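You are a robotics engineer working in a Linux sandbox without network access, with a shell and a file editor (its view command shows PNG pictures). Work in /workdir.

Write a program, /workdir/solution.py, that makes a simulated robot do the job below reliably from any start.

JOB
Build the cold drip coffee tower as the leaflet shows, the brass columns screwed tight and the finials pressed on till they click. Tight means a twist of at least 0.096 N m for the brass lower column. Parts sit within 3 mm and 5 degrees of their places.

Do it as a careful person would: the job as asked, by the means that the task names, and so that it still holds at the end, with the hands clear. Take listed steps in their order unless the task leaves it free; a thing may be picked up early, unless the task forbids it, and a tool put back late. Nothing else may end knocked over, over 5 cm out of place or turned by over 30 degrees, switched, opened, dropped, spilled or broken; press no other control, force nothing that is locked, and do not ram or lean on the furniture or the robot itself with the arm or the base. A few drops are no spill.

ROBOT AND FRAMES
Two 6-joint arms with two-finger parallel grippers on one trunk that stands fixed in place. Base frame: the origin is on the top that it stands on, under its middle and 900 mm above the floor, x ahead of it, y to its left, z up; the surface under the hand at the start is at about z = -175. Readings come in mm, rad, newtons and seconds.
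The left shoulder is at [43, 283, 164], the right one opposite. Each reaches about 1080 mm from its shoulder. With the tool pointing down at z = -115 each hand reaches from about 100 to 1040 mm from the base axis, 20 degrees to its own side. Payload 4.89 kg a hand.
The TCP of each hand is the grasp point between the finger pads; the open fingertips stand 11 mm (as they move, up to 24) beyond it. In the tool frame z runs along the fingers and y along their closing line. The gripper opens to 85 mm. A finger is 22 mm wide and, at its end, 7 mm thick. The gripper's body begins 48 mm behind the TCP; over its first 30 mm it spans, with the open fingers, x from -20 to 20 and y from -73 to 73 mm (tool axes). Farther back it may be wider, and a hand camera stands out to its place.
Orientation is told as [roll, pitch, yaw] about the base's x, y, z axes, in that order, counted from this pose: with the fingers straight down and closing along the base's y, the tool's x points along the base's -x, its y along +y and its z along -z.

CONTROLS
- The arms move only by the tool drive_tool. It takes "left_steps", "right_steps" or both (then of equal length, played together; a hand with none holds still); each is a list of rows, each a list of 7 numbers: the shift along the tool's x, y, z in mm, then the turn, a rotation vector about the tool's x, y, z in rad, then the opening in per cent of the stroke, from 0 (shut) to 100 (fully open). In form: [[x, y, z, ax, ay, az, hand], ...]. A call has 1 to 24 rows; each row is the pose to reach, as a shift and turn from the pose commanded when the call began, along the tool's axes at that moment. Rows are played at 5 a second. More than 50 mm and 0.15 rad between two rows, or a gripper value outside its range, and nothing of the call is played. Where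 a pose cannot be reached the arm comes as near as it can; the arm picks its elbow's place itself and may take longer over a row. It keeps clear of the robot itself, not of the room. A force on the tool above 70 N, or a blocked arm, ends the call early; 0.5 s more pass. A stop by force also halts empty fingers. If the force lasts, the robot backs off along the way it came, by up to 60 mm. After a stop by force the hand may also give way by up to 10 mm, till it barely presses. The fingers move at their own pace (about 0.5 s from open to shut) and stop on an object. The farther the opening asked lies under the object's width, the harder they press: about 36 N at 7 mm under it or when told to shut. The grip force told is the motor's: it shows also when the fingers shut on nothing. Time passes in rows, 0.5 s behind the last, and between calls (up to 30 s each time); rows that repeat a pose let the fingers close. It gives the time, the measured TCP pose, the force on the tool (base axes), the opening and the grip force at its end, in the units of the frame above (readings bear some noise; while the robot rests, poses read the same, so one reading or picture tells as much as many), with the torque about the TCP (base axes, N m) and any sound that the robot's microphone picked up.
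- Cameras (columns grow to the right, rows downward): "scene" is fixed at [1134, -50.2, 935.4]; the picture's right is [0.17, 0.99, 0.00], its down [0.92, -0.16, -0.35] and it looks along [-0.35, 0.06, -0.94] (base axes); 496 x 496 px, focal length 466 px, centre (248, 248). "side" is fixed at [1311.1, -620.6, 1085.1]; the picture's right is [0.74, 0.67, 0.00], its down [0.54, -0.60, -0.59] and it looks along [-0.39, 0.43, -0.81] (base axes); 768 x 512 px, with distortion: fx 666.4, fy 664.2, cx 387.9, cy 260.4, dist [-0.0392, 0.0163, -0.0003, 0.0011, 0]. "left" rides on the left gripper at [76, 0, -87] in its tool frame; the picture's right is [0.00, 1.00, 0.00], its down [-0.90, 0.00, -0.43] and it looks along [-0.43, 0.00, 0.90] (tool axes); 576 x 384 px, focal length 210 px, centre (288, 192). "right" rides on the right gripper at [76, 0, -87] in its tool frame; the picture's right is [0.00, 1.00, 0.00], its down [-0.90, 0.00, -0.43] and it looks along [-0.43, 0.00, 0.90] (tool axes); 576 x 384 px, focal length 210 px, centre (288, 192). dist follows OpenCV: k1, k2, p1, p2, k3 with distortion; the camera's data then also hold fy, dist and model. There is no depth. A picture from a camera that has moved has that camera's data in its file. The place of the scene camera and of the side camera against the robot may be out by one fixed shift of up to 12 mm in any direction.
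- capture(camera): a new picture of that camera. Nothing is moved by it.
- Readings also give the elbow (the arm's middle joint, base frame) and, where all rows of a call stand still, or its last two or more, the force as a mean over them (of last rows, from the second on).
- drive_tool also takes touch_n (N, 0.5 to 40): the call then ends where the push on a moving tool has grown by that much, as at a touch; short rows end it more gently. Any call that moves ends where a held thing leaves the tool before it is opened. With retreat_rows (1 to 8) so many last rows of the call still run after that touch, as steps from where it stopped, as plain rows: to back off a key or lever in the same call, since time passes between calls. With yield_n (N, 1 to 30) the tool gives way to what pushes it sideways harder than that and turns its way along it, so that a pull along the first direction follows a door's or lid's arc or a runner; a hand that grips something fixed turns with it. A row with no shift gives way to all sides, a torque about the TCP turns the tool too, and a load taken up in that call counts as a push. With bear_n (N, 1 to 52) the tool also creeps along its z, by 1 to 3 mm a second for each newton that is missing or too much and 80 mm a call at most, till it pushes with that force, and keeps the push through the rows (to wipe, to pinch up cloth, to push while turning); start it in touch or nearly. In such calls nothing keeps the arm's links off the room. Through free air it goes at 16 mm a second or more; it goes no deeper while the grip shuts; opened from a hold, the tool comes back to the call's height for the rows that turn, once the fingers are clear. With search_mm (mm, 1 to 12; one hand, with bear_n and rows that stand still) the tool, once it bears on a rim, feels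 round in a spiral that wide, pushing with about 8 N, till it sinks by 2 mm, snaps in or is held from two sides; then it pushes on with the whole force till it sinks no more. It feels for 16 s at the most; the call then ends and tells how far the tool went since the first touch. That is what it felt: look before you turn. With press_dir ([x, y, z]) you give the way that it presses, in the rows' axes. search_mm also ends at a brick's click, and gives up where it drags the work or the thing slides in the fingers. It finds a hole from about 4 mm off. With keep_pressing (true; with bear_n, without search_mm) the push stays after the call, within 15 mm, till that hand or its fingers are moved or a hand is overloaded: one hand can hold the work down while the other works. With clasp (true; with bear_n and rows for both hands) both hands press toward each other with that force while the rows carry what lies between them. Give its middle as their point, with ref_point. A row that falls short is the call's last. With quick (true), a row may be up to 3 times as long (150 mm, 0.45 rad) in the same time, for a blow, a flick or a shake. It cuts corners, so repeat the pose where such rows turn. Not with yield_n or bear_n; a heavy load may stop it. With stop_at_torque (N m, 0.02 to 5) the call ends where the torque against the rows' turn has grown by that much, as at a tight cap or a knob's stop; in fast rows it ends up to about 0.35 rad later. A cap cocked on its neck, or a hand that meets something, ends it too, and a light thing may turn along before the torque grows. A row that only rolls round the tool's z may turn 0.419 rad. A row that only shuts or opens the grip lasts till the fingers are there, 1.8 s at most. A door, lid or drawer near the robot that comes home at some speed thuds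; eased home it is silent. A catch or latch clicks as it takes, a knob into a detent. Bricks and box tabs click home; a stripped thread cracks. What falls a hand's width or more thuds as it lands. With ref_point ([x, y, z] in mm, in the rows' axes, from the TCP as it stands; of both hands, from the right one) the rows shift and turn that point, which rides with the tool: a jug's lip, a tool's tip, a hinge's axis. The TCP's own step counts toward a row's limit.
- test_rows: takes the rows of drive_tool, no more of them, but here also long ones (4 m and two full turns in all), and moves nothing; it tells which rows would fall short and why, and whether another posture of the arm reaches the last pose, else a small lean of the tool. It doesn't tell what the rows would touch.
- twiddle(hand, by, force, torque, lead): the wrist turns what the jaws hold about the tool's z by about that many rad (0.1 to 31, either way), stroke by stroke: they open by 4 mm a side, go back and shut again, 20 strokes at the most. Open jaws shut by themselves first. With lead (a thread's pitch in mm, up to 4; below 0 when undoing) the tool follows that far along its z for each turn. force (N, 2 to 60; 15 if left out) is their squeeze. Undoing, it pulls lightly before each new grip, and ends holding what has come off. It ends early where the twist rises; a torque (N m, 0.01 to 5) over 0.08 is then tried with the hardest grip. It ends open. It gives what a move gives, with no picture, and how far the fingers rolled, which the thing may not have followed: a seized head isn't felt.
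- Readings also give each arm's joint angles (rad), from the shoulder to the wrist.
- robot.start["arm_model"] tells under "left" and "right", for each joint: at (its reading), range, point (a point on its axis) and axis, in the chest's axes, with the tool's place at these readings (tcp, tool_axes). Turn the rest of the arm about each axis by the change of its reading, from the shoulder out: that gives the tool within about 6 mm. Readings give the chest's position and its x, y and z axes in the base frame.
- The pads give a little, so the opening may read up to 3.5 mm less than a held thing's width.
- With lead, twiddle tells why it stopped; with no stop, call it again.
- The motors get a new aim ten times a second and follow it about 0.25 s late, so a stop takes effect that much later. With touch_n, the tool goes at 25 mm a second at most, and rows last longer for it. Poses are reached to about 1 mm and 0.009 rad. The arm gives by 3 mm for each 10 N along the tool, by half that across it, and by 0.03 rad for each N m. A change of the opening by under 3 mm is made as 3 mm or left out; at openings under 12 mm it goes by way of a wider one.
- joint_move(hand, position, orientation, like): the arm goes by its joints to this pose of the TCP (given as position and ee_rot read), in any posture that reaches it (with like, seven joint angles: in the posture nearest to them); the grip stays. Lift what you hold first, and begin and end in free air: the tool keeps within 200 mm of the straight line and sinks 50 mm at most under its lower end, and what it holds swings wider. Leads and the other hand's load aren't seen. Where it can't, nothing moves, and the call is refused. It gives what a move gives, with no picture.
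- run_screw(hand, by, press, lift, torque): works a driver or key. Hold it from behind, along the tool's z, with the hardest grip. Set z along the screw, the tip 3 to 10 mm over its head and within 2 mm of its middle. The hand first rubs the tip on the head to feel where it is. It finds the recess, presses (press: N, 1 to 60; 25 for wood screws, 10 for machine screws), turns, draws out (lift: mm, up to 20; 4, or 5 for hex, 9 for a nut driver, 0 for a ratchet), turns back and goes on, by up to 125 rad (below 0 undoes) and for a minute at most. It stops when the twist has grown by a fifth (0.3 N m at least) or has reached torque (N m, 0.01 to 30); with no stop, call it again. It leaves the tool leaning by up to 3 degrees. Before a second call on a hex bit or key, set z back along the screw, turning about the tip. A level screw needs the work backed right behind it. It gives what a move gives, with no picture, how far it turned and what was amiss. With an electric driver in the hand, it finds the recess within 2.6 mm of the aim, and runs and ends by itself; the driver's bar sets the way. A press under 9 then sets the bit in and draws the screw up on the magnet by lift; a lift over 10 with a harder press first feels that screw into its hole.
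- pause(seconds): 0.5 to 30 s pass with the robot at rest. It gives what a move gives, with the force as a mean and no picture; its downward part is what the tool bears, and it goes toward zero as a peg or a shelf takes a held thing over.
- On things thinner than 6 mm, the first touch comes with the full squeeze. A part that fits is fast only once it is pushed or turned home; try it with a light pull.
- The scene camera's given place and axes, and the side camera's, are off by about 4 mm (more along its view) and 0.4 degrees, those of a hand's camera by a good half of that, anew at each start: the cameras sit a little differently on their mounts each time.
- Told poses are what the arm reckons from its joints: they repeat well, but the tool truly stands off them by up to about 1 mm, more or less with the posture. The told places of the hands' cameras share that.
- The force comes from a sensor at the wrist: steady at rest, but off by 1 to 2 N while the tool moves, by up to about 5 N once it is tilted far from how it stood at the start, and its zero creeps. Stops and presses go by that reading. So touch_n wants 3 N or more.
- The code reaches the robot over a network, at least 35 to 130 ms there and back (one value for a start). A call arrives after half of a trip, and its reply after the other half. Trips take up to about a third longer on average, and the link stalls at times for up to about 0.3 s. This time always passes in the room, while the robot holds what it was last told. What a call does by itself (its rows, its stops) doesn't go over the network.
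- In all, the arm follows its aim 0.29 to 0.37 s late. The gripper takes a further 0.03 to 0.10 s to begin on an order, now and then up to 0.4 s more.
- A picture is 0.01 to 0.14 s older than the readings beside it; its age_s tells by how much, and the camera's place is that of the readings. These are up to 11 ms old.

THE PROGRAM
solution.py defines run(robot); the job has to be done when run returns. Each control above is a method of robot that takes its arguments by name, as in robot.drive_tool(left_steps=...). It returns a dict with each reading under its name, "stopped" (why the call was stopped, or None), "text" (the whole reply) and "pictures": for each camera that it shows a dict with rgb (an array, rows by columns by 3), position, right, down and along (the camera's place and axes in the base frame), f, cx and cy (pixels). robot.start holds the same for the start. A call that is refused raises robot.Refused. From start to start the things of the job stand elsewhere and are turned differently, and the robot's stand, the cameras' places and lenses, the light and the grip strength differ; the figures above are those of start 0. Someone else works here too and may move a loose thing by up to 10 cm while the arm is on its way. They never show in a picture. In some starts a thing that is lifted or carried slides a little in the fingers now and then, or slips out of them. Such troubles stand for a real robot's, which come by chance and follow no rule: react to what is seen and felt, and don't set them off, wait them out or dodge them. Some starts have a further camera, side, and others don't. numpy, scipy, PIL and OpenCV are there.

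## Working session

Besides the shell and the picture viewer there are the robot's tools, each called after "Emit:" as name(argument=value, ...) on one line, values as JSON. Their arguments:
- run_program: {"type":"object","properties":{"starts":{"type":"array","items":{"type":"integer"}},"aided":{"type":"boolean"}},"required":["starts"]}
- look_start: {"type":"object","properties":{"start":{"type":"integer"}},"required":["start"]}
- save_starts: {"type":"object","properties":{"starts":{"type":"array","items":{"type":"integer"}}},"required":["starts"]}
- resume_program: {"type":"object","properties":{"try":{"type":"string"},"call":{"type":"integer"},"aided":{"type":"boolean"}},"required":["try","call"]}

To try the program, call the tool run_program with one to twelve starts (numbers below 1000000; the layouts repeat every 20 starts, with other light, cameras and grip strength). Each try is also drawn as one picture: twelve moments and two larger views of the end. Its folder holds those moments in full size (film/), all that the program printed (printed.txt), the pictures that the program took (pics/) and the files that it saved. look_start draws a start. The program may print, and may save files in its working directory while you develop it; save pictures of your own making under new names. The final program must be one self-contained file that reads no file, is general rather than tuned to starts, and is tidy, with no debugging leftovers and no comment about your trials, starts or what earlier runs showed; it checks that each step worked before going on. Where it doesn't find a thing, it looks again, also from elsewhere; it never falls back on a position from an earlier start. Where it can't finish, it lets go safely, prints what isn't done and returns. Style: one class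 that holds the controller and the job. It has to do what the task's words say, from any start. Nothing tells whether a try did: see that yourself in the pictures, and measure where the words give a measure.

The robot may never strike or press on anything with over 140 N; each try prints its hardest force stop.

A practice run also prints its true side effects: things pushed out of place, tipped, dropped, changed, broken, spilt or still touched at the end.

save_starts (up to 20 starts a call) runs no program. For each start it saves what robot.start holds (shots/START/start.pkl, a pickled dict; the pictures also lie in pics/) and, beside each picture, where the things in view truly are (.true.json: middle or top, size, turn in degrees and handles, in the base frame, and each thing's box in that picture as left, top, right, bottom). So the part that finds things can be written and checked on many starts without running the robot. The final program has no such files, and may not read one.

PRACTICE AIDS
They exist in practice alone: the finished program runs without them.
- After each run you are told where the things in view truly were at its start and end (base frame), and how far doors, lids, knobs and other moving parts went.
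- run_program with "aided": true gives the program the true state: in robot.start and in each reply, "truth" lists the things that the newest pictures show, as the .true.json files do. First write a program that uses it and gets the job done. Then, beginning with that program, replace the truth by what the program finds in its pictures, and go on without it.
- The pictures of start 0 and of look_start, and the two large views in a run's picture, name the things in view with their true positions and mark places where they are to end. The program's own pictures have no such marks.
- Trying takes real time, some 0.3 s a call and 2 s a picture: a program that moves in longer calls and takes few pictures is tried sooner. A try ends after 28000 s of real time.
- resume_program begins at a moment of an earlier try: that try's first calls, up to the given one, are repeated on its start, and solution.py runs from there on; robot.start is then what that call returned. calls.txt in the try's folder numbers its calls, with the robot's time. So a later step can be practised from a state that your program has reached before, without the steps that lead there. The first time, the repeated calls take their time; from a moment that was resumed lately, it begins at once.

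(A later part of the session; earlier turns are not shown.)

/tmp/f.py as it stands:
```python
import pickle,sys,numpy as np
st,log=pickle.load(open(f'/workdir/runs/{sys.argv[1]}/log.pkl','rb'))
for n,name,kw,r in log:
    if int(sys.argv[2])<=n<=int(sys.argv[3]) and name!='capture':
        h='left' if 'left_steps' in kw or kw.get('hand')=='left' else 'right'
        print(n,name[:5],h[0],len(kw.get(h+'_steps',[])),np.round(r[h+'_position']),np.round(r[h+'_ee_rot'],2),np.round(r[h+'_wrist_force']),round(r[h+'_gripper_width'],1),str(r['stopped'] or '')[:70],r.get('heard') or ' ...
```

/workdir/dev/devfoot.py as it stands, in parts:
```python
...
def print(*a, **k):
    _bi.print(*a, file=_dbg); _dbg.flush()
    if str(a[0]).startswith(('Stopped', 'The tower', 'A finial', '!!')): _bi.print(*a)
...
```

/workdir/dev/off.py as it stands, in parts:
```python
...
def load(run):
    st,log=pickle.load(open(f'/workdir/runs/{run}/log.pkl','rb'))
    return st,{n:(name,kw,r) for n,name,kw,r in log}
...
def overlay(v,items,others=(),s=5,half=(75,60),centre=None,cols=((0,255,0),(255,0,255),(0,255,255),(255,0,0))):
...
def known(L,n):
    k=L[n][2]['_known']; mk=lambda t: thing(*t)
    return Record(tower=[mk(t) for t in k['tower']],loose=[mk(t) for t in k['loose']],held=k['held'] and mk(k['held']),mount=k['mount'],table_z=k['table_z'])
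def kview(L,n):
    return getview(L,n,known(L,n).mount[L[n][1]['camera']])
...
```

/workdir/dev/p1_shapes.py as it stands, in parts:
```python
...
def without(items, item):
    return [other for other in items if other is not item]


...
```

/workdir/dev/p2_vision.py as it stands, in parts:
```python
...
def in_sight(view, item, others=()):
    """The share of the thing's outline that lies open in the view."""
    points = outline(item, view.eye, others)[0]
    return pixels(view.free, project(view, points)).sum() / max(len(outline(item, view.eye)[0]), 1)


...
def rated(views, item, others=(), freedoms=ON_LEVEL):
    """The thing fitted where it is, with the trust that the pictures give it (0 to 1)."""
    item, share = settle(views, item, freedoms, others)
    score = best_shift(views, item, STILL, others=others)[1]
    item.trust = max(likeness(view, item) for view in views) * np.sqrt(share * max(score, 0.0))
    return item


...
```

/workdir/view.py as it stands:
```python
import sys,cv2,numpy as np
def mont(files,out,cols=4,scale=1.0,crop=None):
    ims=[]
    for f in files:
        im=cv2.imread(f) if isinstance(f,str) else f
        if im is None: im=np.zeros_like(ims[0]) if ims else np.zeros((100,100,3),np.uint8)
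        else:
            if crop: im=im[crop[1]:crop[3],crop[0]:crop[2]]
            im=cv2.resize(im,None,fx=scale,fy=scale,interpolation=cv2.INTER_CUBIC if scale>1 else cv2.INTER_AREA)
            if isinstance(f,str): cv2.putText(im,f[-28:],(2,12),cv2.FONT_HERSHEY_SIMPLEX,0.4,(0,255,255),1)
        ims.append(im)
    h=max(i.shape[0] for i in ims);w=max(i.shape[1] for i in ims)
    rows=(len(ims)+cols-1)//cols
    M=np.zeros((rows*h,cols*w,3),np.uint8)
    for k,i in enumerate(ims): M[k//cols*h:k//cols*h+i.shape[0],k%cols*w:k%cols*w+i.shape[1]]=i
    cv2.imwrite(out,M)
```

Emit:
run_program(starts=[200,201,202,203,204,205,206,207,208,209,210,211])

```text
start 200: the program ran to its end; ended at 894 s after 391 calls; force stops 0; side effects: none; picture: runs/017_start200/film.png
truly, at the start (base frame, mm): coffee tower base middle [669.0, -48.0, -159.0], turned -40.0 degrees; small coffee carafe middle [641.0, 337.0, -138.0], turned 87.0 degrees; carafe funnel middle [732.0, -371.0, -161.0], turned -78.0 degrees; black upper column middle [675.0, -425.0, -122.0], turned 90.0 degrees; black upper column middle [675.0, -340.0, -122.0], turned 90.0 degrees; black upper column middle [675.0, -255.0, -122.0], turned 90.0 degrees; walnut tower shelf middle [647.0, 197.0, -155.0], turned 87.0 degrees; walnut tower shelf middle [798.0, 298.0, -155.0], turned 87.0 degrees; amber grounds cup middle [716.0, 333.0, -141.0], turned 87.0 degrees; white filter disc middle [820.0, -425.0, -155.0], turned 90.0 degrees; steel drip spreader middle [820.0, -340.0, -159.0], turned 90.0 degrees; blue water chamber middle [775.0, 159.0, -136.0], turned 87.0 degrees; red drip valve middle [848.0, 155.0, -149.0], turned 87.0 degrees; walnut chamber lid middle [820.0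, -255.0, -158.0], turned 90.0 degrees; brass lower column middle [605.0, -425.0, -113.0], turned 90.0 degrees; brass lower column middle [605.0, -340.0, -113.0], turned 90.0 degrees
truly, at the end (base frame, mm): coffee tower base middle [670.0, -48.0, -159.0], turned -40.0 degrees; small coffee carafe middle [671.0, -49.0, -122.0], turned 77.0 degrees; carafe funnel middle [670.0, -48.0, -88.0], turned -95.0 degrees; black upper column middle [690.0, -105.0, -3.0], turned 105.0 degrees; black upper column middle [611.0, -38.0, -3.0], turned 90.0 degrees; black upper column middle [709.0, -2.0, -3.0], turned 96.0 degrees; walnut tower shelf middle [655.0, -46.0, -56.0], turned 80.0 degrees; walnut tower shelf middle [655.0, -46.0, 32.0], turned 80.0 degrees; amber grounds cup middle [670.0, -49.0, -36.0], turned 116.0 degrees; white filter disc middle [670.0, -49.0, -32.0], turned 124.0 degrees; steel drip spreader middle [887.0, 16.0, -163.0], turned 76.0 degrees; blue water chamber middle [671.0, -49.0, 57.0], turned 88.0 degrees; red drip valve middle [672.0, -49.0, 62.0], turned 85.0 degrees; walnut chamber lid middle [671.0, -49.0, 99.0], turned 90.0 degrees; brass lower column middle [691.0, -105.0, -97.0], turned 95.0 degrees; brass lower column middle [611.0, -38.0, -97.0], turned 98.0 degrees
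!! layout -1 {}
The tower is built.
!! end call 391 sim 894 real 1486 cpu 41

start 201: the program ran to its end; ended at 1097 s after 439 calls; force stops 0; side effects: none; picture: runs/017_start201/film.png
truly, at the start (base frame, mm): coffee tower base middle [684.0, -48.0, -159.0], turned -22.0 degrees; small coffee carafe middle [611.0, 328.0, -138.0], turned 88.0 degrees; carafe funnel middle [729.0, -420.0, -161.0], turned 137.0 degrees; black upper column middle [675.0, -425.0, -122.0], turned 90.0 degrees; black upper column middle [675.0, -340.0, -122.0], turned 90.0 degrees; black upper column middle [675.0, -255.0, -122.0], turned 90.0 degrees; walnut tower shelf middle [622.0, 188.0, -155.0], turned 88.0 degrees; walnut tower shelf middle [770.0, 293.0, -155.0], turned 88.0 degrees; amber grounds cup middle [686.0, 326.0, -141.0], turned 88.0 degrees; white filter disc middle [820.0, -425.0, -155.0], turned 90.0 degrees; steel drip spreader middle [820.0, -340.0, -159.0], turned 90.0 degrees; blue water chamber middle [751.0, 154.0, -136.0], turned 88.0 degrees; red drip valve middle [824.0, 151.0, -149.0], turned 88.0 degrees; walnut chamber lid middle [820.0, -255.0, -158.0], turned 90.0 degrees; brass lower column middle [605.0, -425.0, -113.0], turned 90.0 degrees; brass lower column middle [605.0, -340.0, -113.0], turned 90.0 degrees
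truly, at the end (base frame, mm): coffee tower base middle [683.0, -49.0, -159.0], turned -22.0 degrees; small coffee carafe middle [682.0, -49.0, -122.0], turned 98.0 degrees; carafe funnel middle [683.0, -49.0, -88.0], turned -178.0 degrees; black upper column middle [720.0, -97.0, -3.0], turned 70.0 degrees; black upper column middle [624.0, -57.0, -3.0], turned 90.0 degrees; black upper column middle [706.0, 6.0, -3.0], turned 75.0 degrees; walnut tower shelf middle [669.0, -51.0, -56.0], turned 98.0 degrees; walnut tower shelf middle [668.0, -51.0, 32.0], turned 98.0 degrees; amber grounds cup middle [683.0, -49.0, -36.0], turned -60.0 degrees; white filter disc middle [684.0, -49.0, -32.0], turned 84.0 degrees; steel drip spreader middle [683.0, -49.0, -1.0], turned 90.0 degrees; blue water chamber middle [683.0, -49.0, 57.0], turned 89.0 degrees; red drip valve middle [684.0, -49.0, 62.0], turned 87.0 degrees; walnut chamber lid middle [683.0, -49.0, 99.0], turned 90.0 degrees; brass lower column middle [720.0, -96.0, -97.0], turned 95.0 degrees; brass lower column middle [624.0, -57.0, -97.0], turned 96.0 degrees
!! layout -1 {}
!! step 7 cup took 3 attempts
The tower is built.
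!! end call 439 sim 1097 real 1980 cpu 176

start 202: the program ran to its end; ended at 941 s after 398 calls; force stops 0; side effects: none; picture: runs/017_start202/film.png
truly, at the start (base frame, mm): coffee tower base middle [715.0, -118.0, -159.0], turned 165.0 degrees; small coffee carafe middle [648.0, 239.0, -138.0], turned 88.0 degrees; carafe funnel middle [732.0, -552.0, -161.0], turned 94.0 degrees; black upper column middle [675.0, -525.0, -122.0], turned 90.0 degrees; black upper column middle [675.0, -440.0, -122.0], turned 90.0 degrees; black upper column middle [675.0, -355.0, -122.0], turned 90.0 degrees; walnut tower shelf middle [659.0, 99.0, -155.0], turned 88.0 degrees; walnut tower shelf middle [807.0, 205.0, -155.0], turned 88.0 degrees; amber grounds cup middle [723.0, 237.0, -141.0], turned 88.0 degrees; white filter disc middle [820.0, -525.0, -155.0], turned 90.0 degrees; steel drip spreader middle [820.0, -440.0, -159.0], turned 90.0 degrees; blue water chamber middle [788.0, 65.0, -136.0], turned 88.0 degrees; red drip valve middle [861.0, 63.0, -149.0], turned 88.0 degrees; walnut chamber lid middle [820.0, -355.0, -158.0], turned 90.0 degrees; brass lower column middle [605.0, -525.0, -113.0], turned 90.0 degrees; brass lower column middle [605.0, -440.0, -113.0], turned 90.0 degrees
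truly, at the end (base frame, mm): coffee tower base middle [714.0, -119.0, -159.0], turned 166.0 degrees; small coffee carafe middle [714.0, -118.0, -122.0], turned 104.0 degrees; carafe funnel middle [714.0, -119.0, -88.0], turned 76.0 degrees; black upper column middle [672.0, -77.0, -3.0], turned 76.0 degrees; black upper column middle [772.0, -102.0, -3.0], turned 90.0 degrees; black upper column middle [699.0, -177.0, -3.0], turned 80.0 degrees; walnut tower shelf middle [704.0, -108.0, -56.0], turned 46.0 degrees; walnut tower shelf middle [704.0, -108.0, 32.0], turned 46.0 degrees; amber grounds cup middle [715.0, -119.0, -36.0], turned 89.0 degrees; white filter disc middle [714.0, -119.0, -32.0], turned 92.0 degrees; steel drip spreader middle [714.0, -119.0, -1.0], turned 90.0 degrees; blue water chamber middle [715.0, -119.0, 57.0], turned 90.0 degrees; red drip valve middle [715.0, -118.0, 62.0], turned 88.0 degrees; walnut chamber lid middle [715.0, -119.0, 99.0], turned 90.0 degrees; brass lower column middle [671.0, -77.0, -97.0], turned 97.0 degrees; brass lower column middle [772.0, -102.0, -97.0], turned 97.0 degrees
!! layout -1 {}
!! step 8 filter took 2 attempts
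The tower is built.
!! end call 398 sim 941 real 1659 cpu 56

start 203: the program ran to its end; ended at 1173 s after 477 calls; force stops 0; side effects: none; picture: runs/017_start203/film.png
truly, at the start (base frame, mm): coffee tower base middle [659.0, -76.0, -159.0], turned 105.0 degrees; small coffee carafe middle [650.0, 346.0, -138.0], turned 85.0 degrees; carafe funnel middle [750.0, -430.0, -161.0], turned 90.0 degrees; black upper column middle [675.0, -425.0, -122.0], turned 90.0 degrees; black upper column middle [675.0, -340.0, -122.0], turned 90.0 degrees; black upper column middle [675.0, -255.0, -122.0], turned 90.0 degrees; walnut tower shelf middle [652.0, 205.0, -155.0], turned 85.0 degrees; walnut tower shelf middle [807.0, 301.0, -155.0], turned 85.0 degrees; amber grounds cup middle [725.0, 339.0, -141.0], turned 85.0 degrees; white filter disc middle [820.0, -425.0, -155.0], turned 90.0 degrees; steel drip spreader middle [820.0, -340.0, -159.0], turned 90.0 degrees; blue water chamber middle [779.0, 163.0, -136.0], turned 85.0 degrees; red drip valve middle [852.0, 156.0, -149.0], turned 85.0 degrees; walnut chamber lid middle [820.0, -255.0, -158.0], turned 90.0 degrees; brass lower column middle [605.0, -425.0, -113.0], turned 90.0 degrees; brass lower column middle [605.0, -340.0, -113.0], turned 90.0 degrees
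truly, at the end (base frame, mm): coffee tower base middle [659.0, -76.0, -159.0], turned 105.0 degrees; small coffee carafe middle [659.0, -76.0, -122.0], turned 100.0 degrees; carafe funnel middle [660.0, -76.0, -88.0], turned 166.0 degrees; black upper column middle [675.0, -18.0, -3.0], turned 75.0 degrees; black upper column middle [701.0, -119.0, -3.0], turned 80.0 degrees; black upper column middle [601.0, -91.0, -3.0], turned 90.0 degrees; walnut tower shelf middle [645.0, -80.0, -56.0], turned 105.0 degrees; walnut tower shelf middle [645.0, -80.0, 32.0], turned 105.0 degrees; amber grounds cup middle [659.0, -75.0, -36.0], turned 86.0 degrees; white filter disc middle [660.0, -75.0, -32.0], turned 90.0 degrees; steel drip spreader middle [659.0, -76.0, -1.0], turned 90.0 degrees; blue water chamber middle [659.0, -76.0, 57.0], turned 86.0 degrees; red drip valve middle [660.0, -76.0, 62.0], turned 84.0 degrees; walnut chamber lid middle [659.0, -76.0, 99.0], turned 90.0 degrees; brass lower column middle [675.0, -18.0, -97.0], turned 97.0 degrees; brass lower column middle [702.0, -119.0, -97.0], turned 96.0 degrees
!! layout -1 {}
!! step 6 shelf took 3 attempts
!! step 9 spreader took 2 attempts
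!! step 13 shelf took 2 attempts
The tower is built.
!! end call 477 sim 1173 real 2037 cpu 213

start 204: the program ran to its end; ended at 941 s after 395 calls; force stops 0; side effects: none; picture: runs/017_start204/film.png
truly, at the start (base frame, mm): coffee tower base middle [730.0, -69.0, -159.0], turned 106.0 degrees; small coffee carafe middle [622.0, 329.0, -138.0], turned 91.0 degrees; carafe funnel middle [752.0, -451.0, -161.0], turned 75.0 degrees; black upper column middle [675.0, -425.0, -122.0], turned 90.0 degrees; black upper column middle [675.0, -340.0, -122.0], turned 90.0 degrees; black upper column middle [675.0, -255.0, -122.0], turned 90.0 degrees; walnut tower shelf middle [639.0, 189.0, -155.0], turned 91.0 degrees; walnut tower shelf middle [782.0, 302.0, -155.0], turned 91.0 degrees; amber grounds cup middle [697.0, 330.0, -141.0], turned 91.0 degrees; white filter disc middle [820.0, -425.0, -155.0], turned 90.0 degrees; steel drip spreader middle [820.0, -340.0, -159.0], turned 90.0 degrees; blue water chamber middle [770.0, 161.0, -136.0], turned 91.0 degrees; red drip valve middle [843.0, 163.0, -149.0], turned 91.0 degrees; walnut chamber lid middle [820.0, -255.0, -158.0], turned 90.0 degrees; brass lower column middle [605.0, -425.0, -113.0], turned 90.0 degrees; brass lower column middle [605.0, -340.0, -113.0], turned 90.0 degrees
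truly, at the end (base frame, mm): coffee tower base middle [730.0, -69.0, -159.0], turned 106.0 degrees; small coffee carafe middle [731.0, -70.0, -122.0], turned 110.0 degrees; carafe funnel middle [731.0, -69.0, -88.0], turned 83.0 degrees; black upper column middle [745.0, -12.0, -3.0], turned 88.0 degrees; black upper column middle [774.0, -112.0, -3.0], turned 80.0 degrees; black upper column middle [673.0, -86.0, -3.0], turned 90.0 degrees; walnut tower shelf middle [717.0, -74.0, -56.0], turned 106.0 degrees; walnut tower shelf middle [716.0, -74.0, 32.0], turned 106.0 degrees; amber grounds cup middle [731.0, -70.0, -36.0], turned 90.0 degrees; white filter disc middle [732.0, -70.0, -32.0], turned 90.0 degrees; steel drip spreader middle [731.0, -70.0, -1.0], turned 95.0 degrees; blue water chamber middle [731.0, -70.0, 57.0], turned 91.0 degrees; red drip valve middle [732.0, -70.0, 62.0], turned 91.0 degrees; walnut chamber lid middle [732.0, -70.0, 99.0], turned 96.0 degrees; brass lower column middle [745.0, -11.0, -97.0], turned 96.0 degrees; brass lower column middle [773.0, -111.0, -97.0], turned 96.0 degrees
!! layout -1 {}
The tower is built.
!! end call 395 sim 941 real 1606 cpu 40

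start 205: the program ran to its end; ended at 916 s after 404 calls; force stops 0; side effects: none; picture: runs/017_start205/film.png
truly, at the start (base frame, mm): coffee tower base middle [779.0, -84.0, -159.0], turned -79.0 degrees; small coffee carafe middle [616.0, 337.0, -138.0], turned 85.0 degrees; carafe funnel middle [754.0, -431.0, -161.0], turned 92.0 degrees; black upper column middle [679.0, -429.0, -122.0], turned 92.0 degrees; black upper column middle [676.0, -344.0, -122.0], turned 92.0 degrees; black upper column middle [673.0, -259.0, -122.0], turned 92.0 degrees; walnut tower shelf middle [618.0, 196.0, -155.0], turned 85.0 degrees; walnut tower shelf middle [772.0, 293.0, -155.0], turned 85.0 degrees; amber grounds cup middle [691.0, 330.0, -141.0], turned 85.0 degrees; white filter disc middle [824.0, -424.0, -155.0], turned 92.0 degrees; steel drip spreader middle [821.0, -339.0, -159.0], turned 92.0 degrees; blue water chamber middle [745.0, 154.0, -136.0], turned 85.0 degrees; red drip valve middle [818.0, 148.0, -149.0], turned 85.0 degrees; walnut chamber lid middle [818.0, -254.0, -158.0], turned 92.0 degrees; brass lower column middle [609.0, -431.0, -113.0], turned 92.0 degrees; brass lower column middle [606.0, -346.0, -113.0], turned 92.0 degrees
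truly, at the end (base frame, mm): coffee tower base middle [779.0, -83.0, -159.0], turned -80.0 degrees; small coffee carafe middle [780.0, -82.0, -122.0], turned 95.0 degrees; carafe funnel middle [779.0, -83.0, -88.0], turned 148.0 degrees; black upper column middle [759.0, -140.0, -3.0], turned 72.0 degrees; black upper column middle [740.0, -37.0, -3.0], turned 82.0 degrees; black upper column middle [838.0, -73.0, -3.0], turned 92.0 degrees; walnut tower shelf middle [770.0, -72.0, -56.0], turned 40.0 degrees; walnut tower shelf middle [770.0, -72.0, 32.0], turned 40.0 degrees; amber grounds cup middle [780.0, -84.0, -36.0], turned 86.0 degrees; white filter disc middle [779.0, -83.0, -32.0], turned 93.0 degrees; steel drip spreader middle [779.0, -84.0, -1.0], turned 92.0 degrees; blue water chamber middle [780.0, -83.0, 57.0], turned 86.0 degrees; red drip valve middle [781.0, -83.0, 62.0], turned 84.0 degrees; walnut chamber lid middle [779.0, -83.0, 99.0], turned 92.0 degrees; brass lower column middle [759.0, -140.0, -97.0], turned 103.0 degrees; brass lower column middle [740.0, -37.0, -97.0], turned 96.0 degrees
!! layout -1 {}
!! step 3 brass column took 2 attempts
The tower is built.
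!! end call 404 sim 916 real 1565 cpu 41

start 206: the program ran to its end; ended at 1371 s after 532 calls; force stops 0; side effects: none; picture: runs/017_start206/film.png
truly, at the start (base frame, mm): coffee tower base middle [757.0, -57.0, -159.0], turned 127.0 degrees; small coffee carafe middle [617.0, 346.0, -138.0], turned 90.0 degrees; carafe funnel middle [728.0, -373.0, -161.0], turned 120.0 degrees; black upper column middle [675.0, -425.0, -122.0], turned 90.0 degrees; black upper column middle [675.0, -340.0, -122.0], turned 90.0 degrees; black upper column middle [675.0, -255.0, -122.0], turned 90.0 degrees; walnut tower shelf middle [632.0, 205.0, -155.0], turned 90.0 degrees; walnut tower shelf middle [777.0, 315.0, -155.0], turned 90.0 degrees; amber grounds cup middle [692.0, 345.0, -141.0], turned 90.0 degrees; white filter disc middle [820.0, -425.0, -155.0], turned 90.0 degrees; steel drip spreader middle [820.0, -340.0, -159.0], turned 90.0 degrees; blue water chamber middle [762.0, 175.0, -136.0], turned 90.0 degrees; red drip valve middle [835.0, 175.0, -149.0], turned 90.0 degrees; walnut chamber lid middle [820.0, -255.0, -158.0], turned 90.0 degrees; brass lower column middle [605.0, -425.0, -113.0], turned 90.0 degrees; brass lower column middle [605.0, -340.0, -113.0], turned 90.0 degrees
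truly, at the end (base frame, mm): coffee tower base middle [756.0, -57.0, -159.0], turned 126.0 degrees; small coffee carafe middle [756.0, -57.0, -122.0], turned 125.0 degrees; carafe funnel middle [756.0, -58.0, -88.0], turned 91.0 degrees; black upper column middle [750.0, 3.0, -3.0], turned 94.0 degrees; black upper column middle [811.0, -82.0, -3.0], turned 90.0 degrees; black upper column middle [708.0, -93.0, -3.0], turned 86.0 degrees; walnut tower shelf middle [754.0, -42.0, -56.0], turned 6.0 degrees; walnut tower shelf middle [754.0, -42.0, 32.0], turned 7.0 degrees; amber grounds cup middle [756.0, -57.0, -36.0], turned 87.0 degrees; white filter disc middle [755.0, -56.0, -32.0], turned 78.0 degrees; steel drip spreader middle [755.0, -56.0, -1.0], turned 108.0 degrees; blue water chamber middle [756.0, -58.0, 57.0], turned -126.0 degrees; red drip valve middle [757.0, -57.0, 62.0], turned 74.0 degrees; walnut chamber lid middle [757.0, -58.0, 99.0], turned 96.0 degrees; brass lower column middle [750.0, 2.0, -97.0], turned 96.0 degrees; brass lower column middle [811.0, -81.0, -97.0], turned 96.0 degrees
!! layout -1 {}
!! step 1 brass column took 2 attempts
!! fallen 9 spreader
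!! step 17 chamber took 4 attempts
The tower is built.
!! end call 532 sim 1371 real 2479 cpu 354

start 207: the program ran to its end; ended at 982 s after 399 calls; force stops 0; side effects: none; picture: runs/017_start207/film.png
truly, at the start (base frame, mm): coffee tower base middle [748.0, -54.0, -159.0], turned 54.0 degrees; small coffee carafe middle [632.0, 342.0, -138.0], turned 90.0 degrees; carafe funnel middle [743.0, -451.0, -161.0], turned 151.0 degrees; black upper column middle [675.0, -425.0, -122.0], turned 90.0 degrees; black upper column middle [675.0, -340.0, -122.0], turned 90.0 degrees; black upper column middle [675.0, -255.0, -122.0], turned 90.0 degrees; walnut tower shelf middle [647.0, 202.0, -155.0], turned 90.0 degrees; walnut tower shelf middle [792.0, 313.0, -155.0], turned 90.0 degrees; amber grounds cup middle [707.0, 343.0, -141.0], turned 90.0 degrees; white filter disc middle [820.0, -425.0, -155.0], turned 90.0 degrees; steel drip spreader middle [820.0, -340.0, -159.0], turned 90.0 degrees; blue water chamber middle [777.0, 173.0, -136.0], turned 90.0 degrees; red drip valve middle [850.0, 173.0, -149.0], turned 90.0 degrees; walnut chamber lid middle [820.0, -255.0, -158.0], turned 90.0 degrees; brass lower column middle [605.0, -425.0, -113.0], turned 90.0 degrees; brass lower column middle [605.0, -340.0, -113.0], turned 90.0 degrees
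truly, at the end (base frame, mm): coffee tower base middle [748.0, -54.0, -159.0], turned 53.0 degrees; small coffee carafe middle [748.0, -53.0, -122.0], turned 110.0 degrees; carafe funnel middle [748.0, -54.0, -88.0], turned 99.0 degrees; black upper column middle [803.0, -29.0, -3.0], turned 90.0 degrees; black upper column middle [741.0, -114.0, -3.0], turned 85.0 degrees; black upper column middle [699.0, -18.0, -3.0], turned 90.0 degrees; walnut tower shelf middle [747.0, -68.0, -56.0], turned 174.0 degrees; walnut tower shelf middle [746.0, -68.0, 32.0], turned 174.0 degrees; amber grounds cup middle [749.0, -53.0, -36.0], turned 90.0 degrees; white filter disc middle [748.0, -53.0, -32.0], turned 90.0 degrees; steel drip spreader middle [748.0, -54.0, -1.0], turned 90.0 degrees; blue water chamber middle [749.0, -53.0, 57.0], turned 90.0 degrees; red drip valve middle [749.0, -52.0, 62.0], turned 90.0 degrees; walnut chamber lid middle [748.0, -53.0, 99.0], turned 90.0 degrees; brass lower column middle [803.0, -30.0, -97.0], turned 97.0 degrees; brass lower column middle [741.0, -113.0, -97.0], turned 96.0 degrees
!! layout -1 {}
!! step 17 chamber took 2 attempts
The tower is built.
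!! end call 399 sim 982 real 1694 cpu 122

start 208: the program ran to its end; ended at 917 s after 382 calls; force stops 0; side effects: none; picture: runs/017_start208/film.png
truly, at the start (base frame, mm): coffee tower base middle [672.0, -100.0, -159.0], turned -54.0 degrees; small coffee carafe middle [621.0, 285.0, -138.0], turned 92.0 degrees; carafe funnel middle [754.0, -483.0, -161.0], turned 92.0 degrees; black upper column middle [679.0, -481.0, -122.0], turned 92.0 degrees; black upper column middle [676.0, -396.0, -122.0], turned 92.0 degrees; black upper column middle [672.0, -311.0, -122.0], turned 92.0 degrees; walnut tower shelf middle [641.0, 146.0, -155.0], turned 92.0 degrees; walnut tower shelf middle [781.0, 261.0, -155.0], turned 92.0 degrees; amber grounds cup middle [696.0, 288.0, -141.0], turned 92.0 degrees; white filter disc middle [824.0, -475.0, -155.0], turned 92.0 degrees; steel drip spreader middle [821.0, -390.0, -159.0], turned 92.0 degrees; blue water chamber middle [772.0, 121.0, -136.0], turned 92.0 degrees; red drip valve middle [845.0, 124.0, -149.0], turned 92.0 degrees; walnut chamber lid middle [817.0, -305.0, -158.0], turned 92.0 degrees; brass lower column middle [609.0, -484.0, -113.0], turned 92.0 degrees; brass lower column middle [606.0, -399.0, -113.0], turned 92.0 degrees
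truly, at the end (base frame, mm): coffee tower base middle [672.0, -100.0, -159.0], turned -54.0 degrees; small coffee carafe middle [672.0, -100.0, -122.0], turned 67.0 degrees; carafe funnel middle [673.0, -100.0, -88.0], turned -176.0 degrees; black upper column middle [679.0, -160.0, -3.0], turned 93.0 degrees; black upper column middle [618.0, -76.0, -3.0], turned 92.0 degrees; black upper column middle [721.0, -65.0, -3.0], turned 93.0 degrees; walnut tower shelf middle [659.0, -94.0, -56.0], turned 66.0 degrees; walnut tower shelf middle [659.0, -94.0, 32.0], turned 66.0 degrees; amber grounds cup middle [673.0, -100.0, -36.0], turned 91.0 degrees; white filter disc middle [673.0, -101.0, -32.0], turned 93.0 degrees; steel drip spreader middle [672.0, -100.0, -1.0], turned 93.0 degrees; blue water chamber middle [673.0, -100.0, 57.0], turned 91.0 degrees; red drip valve middle [673.0, -100.0, 62.0], turned 92.0 degrees; walnut chamber lid middle [673.0, -100.0, 99.0], turned 92.0 degrees; brass lower column middle [679.0, -160.0, -97.0], turned 99.0 degrees; brass lower column middle [618.0, -76.0, -97.0], turned 98.0 degrees
!! layout -1 {}
The tower is built.
!! end call 382 sim 916 real 1551 cpu 39

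start 209: the program ran to its end; ended at 1060 s after 436 calls; force stops 0; side effects: none; picture: runs/017_start209/film.png
truly, at the start (base frame, mm): coffee tower base middle [708.0, -86.0, -159.0], turned -97.0 degrees; small coffee carafe middle [636.0, 275.0, -138.0], turned 95.0 degrees; carafe funnel middle [745.0, -451.0, -161.0], turned 100.0 degrees; black upper column middle [675.0, -475.0, -122.0], turned 90.0 degrees; black upper column middle [675.0, -390.0, -122.0], turned 90.0 degrees; black upper column middle [675.0, -305.0, -122.0], turned 90.0 degrees; walnut tower shelf middle [663.0, 137.0, -155.0], turned 95.0 degrees; walnut tower shelf middle [798.0, 259.0, -155.0], turned 95.0 degrees; amber grounds cup middle [710.0, 282.0, -141.0], turned 95.0 degrees; white filter disc middle [820.0, -475.0, -155.0], turned 90.0 degrees; steel drip spreader middle [820.0, -390.0, -159.0], turned 90.0 degrees; blue water chamber middle [795.0, 119.0, -136.0], turned 95.0 degrees; red drip valve middle [868.0, 125.0, -149.0], turned 95.0 degrees; walnut chamber lid middle [820.0, -305.0, -158.0], turned 90.0 degrees; brass lower column middle [605.0, -475.0, -113.0], turned 90.0 degrees; brass lower column middle [605.0, -390.0, -113.0], turned 90.0 degrees
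truly, at the end (base frame, mm): coffee tower base middle [708.0, -85.0, -159.0], turned -97.0 degrees; small coffee carafe middle [708.0, -86.0, -122.0], turned 111.0 degrees; carafe funnel middle [709.0, -86.0, -88.0], turned 102.0 degrees; black upper column middle [671.0, -133.0, -3.0], turned 105.0 degrees; black upper column middle [685.0, -30.0, -3.0], turned 110.0 degrees; black upper column middle [767.0, -93.0, -3.0], turned 90.0 degrees; walnut tower shelf middle [700.0, -97.0, -56.0], turned 143.0 degrees; walnut tower shelf middle [699.0, -97.0, 32.0], turned 143.0 degrees; amber grounds cup middle [709.0, -85.0, -36.0], turned 94.0 degrees; white filter disc middle [709.0, -85.0, -32.0], turned 90.0 degrees; steel drip spreader middle [708.0, -85.0, -1.0], turned 90.0 degrees; blue water chamber middle [708.0, -84.0, 57.0], turned 94.0 degrees; red drip valve middle [709.0, -84.0, 62.0], turned 101.0 degrees; walnut chamber lid middle [709.0, -84.0, 99.0], turned 90.0 degrees; brass lower column middle [672.0, -133.0, -97.0], turned 95.0 degrees; brass lower column middle [685.0, -30.0, -97.0], turned 98.0 degrees
!! layout -1 {}
!! step 4 carafe took 3 attempts
The tower is built.
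!! end call 436 sim 1060 real 1845 cpu 130

start 210: the program ran to its end; ended at 934 s after 408 calls; force stops 0; side effects: none; picture: runs/017_start210/film.png
truly, at the start (base frame, mm): coffee tower base middle [713.0, -51.0, -159.0], turned 41.0 degrees; small coffee carafe middle [623.0, 324.0, -138.0], turned 93.0 degrees; carafe funnel middle [750.0, -430.0, -161.0], turned 90.0 degrees; black upper column middle [675.0, -425.0, -122.0], turned 90.0 degrees; black upper column middle [675.0, -340.0, -122.0], turned 90.0 degrees; black upper column middle [675.0, -255.0, -122.0], turned 90.0 degrees; walnut tower shelf middle [645.0, 185.0, -155.0], turned 93.0 degrees; walnut tower shelf middle [784.0, 302.0, -155.0], turned 93.0 degrees; amber grounds cup middle [698.0, 328.0, -141.0], turned 93.0 degrees; white filter disc middle [820.0, -425.0, -155.0], turned 90.0 degrees; steel drip spreader middle [820.0, -340.0, -159.0], turned 90.0 degrees; blue water chamber middle [776.0, 161.0, -136.0], turned 93.0 degrees; red drip valve middle [849.0, 164.0, -149.0], turned 93.0 degrees; walnut chamber lid middle [820.0, -255.0, -158.0], turned 90.0 degrees; brass lower column middle [605.0, -425.0, -113.0], turned 90.0 degrees; brass lower column middle [605.0, -340.0, -113.0], turned 90.0 degrees
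truly, at the end (base frame, mm): coffee tower base middle [713.0, -51.0, -159.0], turned 40.0 degrees; small coffee carafe middle [713.0, -51.0, -122.0], turned 102.0 degrees; carafe funnel middle [713.0, -51.0, -88.0], turned 146.0 degrees; black upper column middle [772.0, -41.0, -3.0], turned 89.0 degrees; black upper column middle [693.0, -107.0, -3.0], turned 70.0 degrees; black upper column middle [675.0, -5.0, -3.0], turned 80.0 degrees; walnut tower shelf middle [708.0, -65.0, -56.0], turned 160.0 degrees; walnut tower shelf middle [708.0, -65.0, 32.0], turned 160.0 degrees; amber grounds cup middle [713.0, -52.0, -36.0], turned 91.0 degrees; white filter disc middle [713.0, -53.0, -32.0], turned 89.0 degrees; steel drip spreader middle [714.0, -51.0, -1.0], turned 90.0 degrees; blue water chamber middle [713.0, -50.0, 57.0], turned 92.0 degrees; red drip valve middle [714.0, -50.0, 62.0], turned 94.0 degrees; walnut chamber lid middle [713.0, -50.0, 99.0], turned 88.0 degrees; brass lower column middle [772.0, -40.0, -97.0], turned 93.0 degrees; brass lower column middle [693.0, -107.0, -97.0], turned 104.0 degrees
!! layout -1 {}
!! step 19 lid took 2 attempts
The tower is built.
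!! end call 408 sim 934 real 1621 cpu 69

start 211: the program ran to its end; ended at 921 s after 404 calls; force stops 0; side effects: none; picture: runs/017_start211/film.png
truly, at the start (base frame, mm): coffee tower base middle [775.0, -89.0, -159.0], turned 112.0 degrees; small coffee carafe middle [618.0, 281.0, -138.0], turned 86.0 degrees; carafe funnel middle [725.0, -457.0, -161.0], turned 95.0 degrees; black upper column middle [675.0, -475.0, -122.0], turned 90.0 degrees; black upper column middle [675.0, -390.0, -122.0], turned 90.0 degrees; black upper column middle [675.0, -305.0, -122.0], turned 90.0 degrees; walnut tower shelf middle [623.0, 140.0, -155.0], turned 86.0 degrees; walnut tower shelf middle [775.0, 241.0, -155.0], turned 86.0 degrees; amber grounds cup middle [692.0, 276.0, -141.0], turned 86.0 degrees; white filter disc middle [820.0, -475.0, -155.0], turned 90.0 degrees; steel drip spreader middle [820.0, -390.0, -159.0], turned 90.0 degrees; blue water chamber middle [751.0, 102.0, -136.0], turned 86.0 degrees; red drip valve middle [824.0, 97.0, -149.0], turned 86.0 degrees; walnut chamber lid middle [820.0, -305.0, -158.0], turned 90.0 degrees; brass lower column middle [605.0, -475.0, -113.0], turned 90.0 degrees; brass lower column middle [605.0, -390.0, -113.0], turned 90.0 degrees
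truly, at the end (base frame, mm): coffee tower base middle [775.0, -90.0, -159.0], turned 112.0 degrees; small coffee carafe middle [775.0, -90.0, -122.0], turned 107.0 degrees; carafe funnel middle [775.0, -90.0, -88.0], turned 132.0 degrees; black upper column middle [783.0, -30.0, -3.0], turned 85.0 degrees; black upper column middle [822.0, -126.0, -3.0], turned 85.0 degrees; black upper column middle [720.0, -113.0, -3.0], turned 90.0 degrees; walnut tower shelf middle [761.0, -95.0, -56.0], turned 112.0 degrees; walnut tower shelf middle [762.0, -95.0, 32.0], turned 112.0 degrees; amber grounds cup middle [776.0, -90.0, -36.0], turned 87.0 degrees; white filter disc middle [776.0, -91.0, -32.0], turned 90.0 degrees; steel drip spreader middle [775.0, -89.0, -1.0], turned 90.0 degrees; blue water chamber middle [776.0, -89.0, 57.0], turned 87.0 degrees; red drip valve middle [776.0, -89.0, 62.0], turned 86.0 degrees; walnut chamber lid middle [776.0, -89.0, 99.0], turned 90.0 degrees; brass lower column middle [783.0, -30.0, -97.0], turned 96.0 degrees; brass lower column middle [823.0, -126.0, -97.0], turned 96.0 degrees
!! layout -1 {}
The tower is built.
!! end call 404 sim 921 real 1591 cpu 45
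```

```bash
cd /workdir; grep -n 'thud\|^--- step\|fallen' runs/017_start200/debug.txt | cut -c1-150; echo; grep -n 'thud\|fallen' runs/017_start20[1-9]/debug.txt runs/017_start21?/debug.txt | cut -c1-150
```

```text
39:--- step 1 brass column call 28 t 69.6 real 158 cpu 28
58:--- step 2 brass column call 48 t 185.7 real 324 cpu 28
77:--- step 3 brass column call 67 t 296.4 real 475 cpu 29
96:--- step 4 carafe call 86 t 408.3 real 631 cpu 30
112:--- step 5 funnel call 103 t 438.7 real 671 cpu 30
128:--- step 6 shelf call 120 t 469.4 real 712 cpu 31
157:--- step 7 cup call 146 t 507.6 real 774 cpu 32
173:--- step 8 filter call 162 t 531.6 real 809 cpu 33
189:--- step 9 spreader call 179 t 561.3 real 847 cpu 33
205:--- step 10 black column call 195 t 583.8 real 877 cpu 34
218:      #209 drive_tool ['heard: thud']
222:--- step 11 black column call 211 t 609.6 real 913 cpu 35
238:--- step 12 black column call 227 t 637.6 real 954 cpu 35
254:--- step 13 shelf call 243 t 666.5 real 996 cpu 36
272:--- step 14 finial call 260 t 694.3 real 1040 cpu 37
297:--- step 15 finial call 289 t 737.3 real 1159 cpu 38
320:--- step 16 finial call 315 t 773.0 real 1258 cpu 38
342:--- step 17 chamber call 340 t 807.2 real 1354 cpu 39
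358:--- step 18 valve call 357 t 835.1 real 1397 cpu 40
374:--- step 19 lid call 373 t 861.6 real 1440 cpu 40

runs/017_start201/debug.txt:160:      #151 drive_tool ['heard: thud', 'stopped in row 6 (left hand): the held thing left the tool; the commanded pose 
runs/017_start205/debug.txt:85:      #75 drive_tool ['heard: thud', 'stopped in row 16 (right hand): the held thing left the tool; the commanded pose 
runs/017_start206/debug.txt:224:      #221 drive_tool ['heard: thud']
runs/017_start206/debug.txt:228:!! fallen 9 spreader
runs/017_start206/debug.txt:402:      #419 drive_tool ['heard: thud', 'stopped in row 6 (left hand): the held thing left the tool; the commanded pose 
```

```bash
cd /workdir; sed -n '157,221p' runs/017_start200/debug.txt | grep -v '  press' | cut -c1-170; python3 /tmp/f.py 017_start200 195 211 | cut -c1-200; sed -n '205,230p' runs/017_start206/debug.txt | cut -c1-170;  python3 /tmp/f.py 017_start206 215 224 | cut -c1-200
```

```text
--- step 7 cup call 146 t 507.6 real 774 cpu 32
 -- attempt 1 call 146
      pic #148
take cup [ 714.4  332.7 -170. ] 0.82 yaw 0.0 lean 0 room 10.0 cost 0.0 None
  width 52.8 None
      pic #152
  held [ 0.2  0.1 57.4] was [ 0.5  0.  57.4] tilt [ 0.   0.1 -0. ] 0.84 
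carry cup yaw 0.0 room 12.0
      pic #155
  held [ 0.  -0.  58.3] was [ 0.2  0.1 57.4] tilt [-0.   0.2 -0. ] 0.88 
  tower [0.5 0.5 0. ] 0.002 0.8
  part shelf [669.4 -47.7 -59. ] [ 0.1 -0. ] 0.869 0.79
  touch None [ 0.4 -0.6  1.2] [0.3, 0.6, 0.2]
      pic #162
  tower [-0.3 -0.3  0. ] -0.0 0.75
  part cup [669.1 -47.8 -64.5] [0.  0.2] 0.0 0.72
--- step 8 filter call 162 t 531.6 real 809 cpu 33
 -- attempt 1 call 162
      pic #165
take filter [ 819.4 -425.5 -170. ] 0.81 yaw 0.0 lean 0 room 10.0 cost 0.0 None
  width 12.0 None
      pic #169
  held [-0.3 -0.  44.4] was [-0.4  0.  44.4] tilt [-0. -0.  0.] 0.81 
carry filter yaw 0.0 room 12.0
      pic #172
  held [-0.1 -0.1 44.2] was [-0.3 -0.  44.4] tilt [ 0.   0.3 -0. ] 0.79 
  tower [ 1.  -0.5  0. ] 0.001 0.82
  part cup [670.3 -48.2 -64.5] [0.2 0.1] 0.001 0.74
  touch None [ 0.5 -0.3  0.4] [-0.5, -0.1, -0.1]
      pic #179
  tower [-0.2  0.   0. ] -0.001 0.83
  part filter [670.1 -48.  -47. ] [0.2 0.5] -0.001 0.93
--- step 9 spreader call 179 t 561.3 real 847 cpu 33
 -- attempt 1 call 179
      pic #181
take spreader [ 819.7 -340.5 -170. ] 0.75 yaw 0.0 lean 0 room 10.0 cost 0.0 None
  width 13.9 None
      pic #185
  held [ 0.1 -0.1 35. ] was [ 0.  0. 35.] tilt [-0.   0.1 -0. ] 0.89 
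carry spreader yaw 0.0 room 12.0
      pic #188
  held [-0.  -0.1 35.2] was [ 0.1 -0.1 35. ] tilt [-0.   0.3 -0. ] 0.88 
  tower [ 0.4 -0.5  0. ] -0.001 0.83
  part cup [670.5 -48.5 -64.5] [0.  0.2] -0.001 0.89
  touch None [0.4 0.3 0.7] [-0.3, 0.1, -0.4]
      pic #195
  tower [-0.3  0.7  0. ] 0.001 0.74
  part spreader [670.3 -47.7 -11.5] [0.3 0.5] 0.001 0.79
--- step 10 black column call 195 t 583.8 real 877 cpu 34
 -- attempt 1 call 195
      pic #197
take black column [ 674.5 -255.6 -170. ] 0.89 yaw 0.0 lean 0 room 10.0 cost 0.0 None
  width 18.0 None
      pic #201
  held [ 0.3  0.1 70.9] was [ 0.6  0.  70.9] tilt [ 0.  0. -0.] 0.85 
carry black column yaw 0.26 room 12.0
      pic #204
  held [ 0.3  0.1 71. ] was [ 0.3  0.1 70.9] tilt [ 0.   0.1 -0. ] 0.93 
  tower [ 0.3 -0.5  0. ] 0.0 0.82
  part brass column [ 708.3   -3.2 -154. ] [-0.5 -0.3] -0.002 0.91
  touch None [-0.3  0.   1.1] [0.2, -0.1, -0.1]
      #209 drive_tool ['heard: thud']
      pic #211
  tower [-0.4 -0.3  0. ] 0.001 0.64
  part black column [708.6  -2.8 -51. ] [0.7 0.5] 0.001 0.83
196 drive r 8 [ 675. -257.  -22.] [ 0.   -0.01 -0.  ] [-1. -0.  0.] 32.4  
198 drive r 1 [ 675. -256.  -23.] [-0.  0.  0.] [-0. -0.  0.] 32.4  
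199 drive r 16 [ 675. -256. -100.] [-0.  0.  0.] [-1.  0.  0.] 32.4  
200 drive r 1 [ 675. -256. -100.] [-0.  0.  0.] [-0.  0.  1.] 18.0  
202 drive r 2 [ 675. -256.  -80.] [-0.  0.  0.] [-0.  0. -1.] 18.0  
203 drive r 16 [708.  -3.  97.] [ 0.   -0.    0.26] [-1. -0.  0.] 18.0  
205 drive r 1 [708.  -3.  98.] [ 0.   -0.    0.26] [-1. -0.  0.] 18.0  
206 drive r 12 [709.  -3.  40.] [ 0.   -0.    0.26] [-1. -0.  0.] 18.0  
207 drive r 10 [708.  -3.  21.] [ 0.   -0.    0.26] [ 0. -0. -0.] 18.0  
208 drive r 1 [708.  -3.  21.] [ 0.   -0.    0.26] [-0. -0. -0.] 27.6  
209 drive r 6 [708.  -3.  78.] [ 0.   -0.    0.26] [ 0.  0. -0.] 27.6  thud
210 drive r 2 [708.  -3. 103.] [ 0.   -0.    0.26] [-0.  0. -0.] 84.8  
  tower [0.  0.2 0. ] 0.0 0.8
  part cup [757.2 -56.1 -64.3] [ 0.1 -0.1] 0.0 0.86
  touch None [-0.7 -0.6  0.1] [0.1, 0.1, 0.3]
      pic #208
  tower [-0.3 -0.2  0. ] -0.0 0.78
  part spreader [756.3 -56.7 -11.3] [-0.2 -0.1] 0.0 0.77
--- step 10 black column call 208 t 627.0 real 937 cpu 51
 -- attempt 1 call 208
      pic #210
take black column [ 675.4 -254.6 -169.8] 0.95 yaw 0.0 lean 0 room 10.0 cost 0.0 None
  width 17.9 None
      pic #214
  held [ 0.3 -0.  71.4] was [ 0.4 -0.  71.4] tilt [ 0. -0.  0.] 0.93 
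carry black column yaw 0.0 room 12.0
      pic #217
  held [ 0.4  0.  71.3] was [ 0.3 -0.  71.4] tilt [-0.  0. -0.] 0.88 
  tower [-0.2 -0.1  0. ] 0.0 0.82
  part brass column [ 708.   -92.  -153.8] [-0.  -0.3] -0.02 0.84
  touch None [ 0.2 -0.   0.4] [-0.5, 0.0, -0.2]
      #221 drive_tool ['heard: thud']
      pic #224
  tower [-0.2  0.1  0. ] 0.002 0.73
  part black column [708.1 -91.8 -50.8] [0.2 0.1] 0.002 0.85
!! fallen 9 spreader
--- step 9 spreader call 224 t 652.2 real 978 cpu 52
 -- attempt 1 call 224
215 drive r 2 [ 675. -254.  -79.] [ 0.  0. -0.] [-0.  0. -1.] 17.9  
216 drive r 13 [707. -91.  98.] [ 0.  0. -0.] [-0.  0.  0.] 17.9  
218 drive r 1 [708. -92.  98.] [ 0.  0. -0.] [-0. -1. -0.] 17.9  
219 drive r 12 [709. -92.  40.] [ 0.  0. -0.] [ 0. -0.  0.] 17.9  
220 drive r 10 [708. -92.  21.] [ 0.  0. -0.] [-0.  0. -0.] 17.9  
221 drive r 1 [708. -92.  21.] [ 0.  0. -0.] [-0. -0.  0.] 27.2  thud
222 drive r 6 [708. -92.  78.] [ 0.  0. -0.] [0. 0. 0.] 27.2  
223 drive r 2 [709. -92. 103.] [ 0. -0. -0.] [ 0. -0.  0.] 85.2  
```

```bash
cd /workdir; python3 - <<'EOF'
import glob,re
for f in sorted(glob.glob('runs/0*/debug.txt')):
    step=None; L=open(f).read().split('\n')
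    for i,l in enumerate(L):
        if l.startswith('--- step'): step=l.split(' call')[0]
        if 'thud' in l and 'left the tool' not in l and not any('dropped' in x for x in L[i:i+3]):
            print(f.split('/')[1],step,l.strip()[:60], '|', [x.strip()[:50] for x in L[max(0,i-6):i] if 'touch' in x or 'carry' in x])
EOF
cat > /tmp/v1.py <<'EOF'
exec(open('/workdir/dev/off.py').read())
ims=[]
for run,ns in (('017_start200',(204,211)),('017_start206',(217,224))):
    st,L=load(run)
    for n in ns:
        K=known(L,n); v=kview(L,n); sp=[t for t in K.tower if t.kind=='spreader'][0]
        ims.append(overlay(v,[sp],K.tower,s=4,half=(80,65)))
        others=without(K.tower,sp); print(run,n,in_sight(v,sp,others),rated([v],sp,others).trust)
cv2.imwrite('/workdir/v/a.png',np.vstack([np.hstack(ims[:2]),np.hstack(ims[2:])]))
EOF
python3 /tmp/v1.py
```

```text
013_start141 --- step 11 black column #313 drive_tool ['heard: thud'] | ['carry black column yaw 0.0 room 12.0', 'touch stopped in row 12 (right hand): the forc [ 0']
013_start141 --- step 11 black column #314 drive_tool ['heard: thud'] | ['touch stopped in row 12 (right hand): the forc [ 0']
013_start143 --- step 18 valve #573 drive_tool ['heard: thud', 'hardest press of base, trun | []
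014_start161 --- step 2 brass column #83 drive_tool ['heard: thud'] | []
017_start200 --- step 10 black column #209 drive_tool ['heard: thud'] | ['carry black column yaw 0.26 room 12.0', 'touch None [-0.3  0.   1.1] [0.2, -0.1, -0.1]']
017_start206 --- step 10 black column #221 drive_tool ['heard: thud'] | ['carry black column yaw 0.0 room 12.0', 'touch None [ 0.2 -0.   0.4] [-0.5, 0.0, -0.2]']
017_start200 204 1.0 0.9028487370062559
017_start200 211 1.0 0.546751247969211
017_start206 217 0.49572649572649574 0.6196028079499707
017_start206 224 1.0 0.1677142306786655
```

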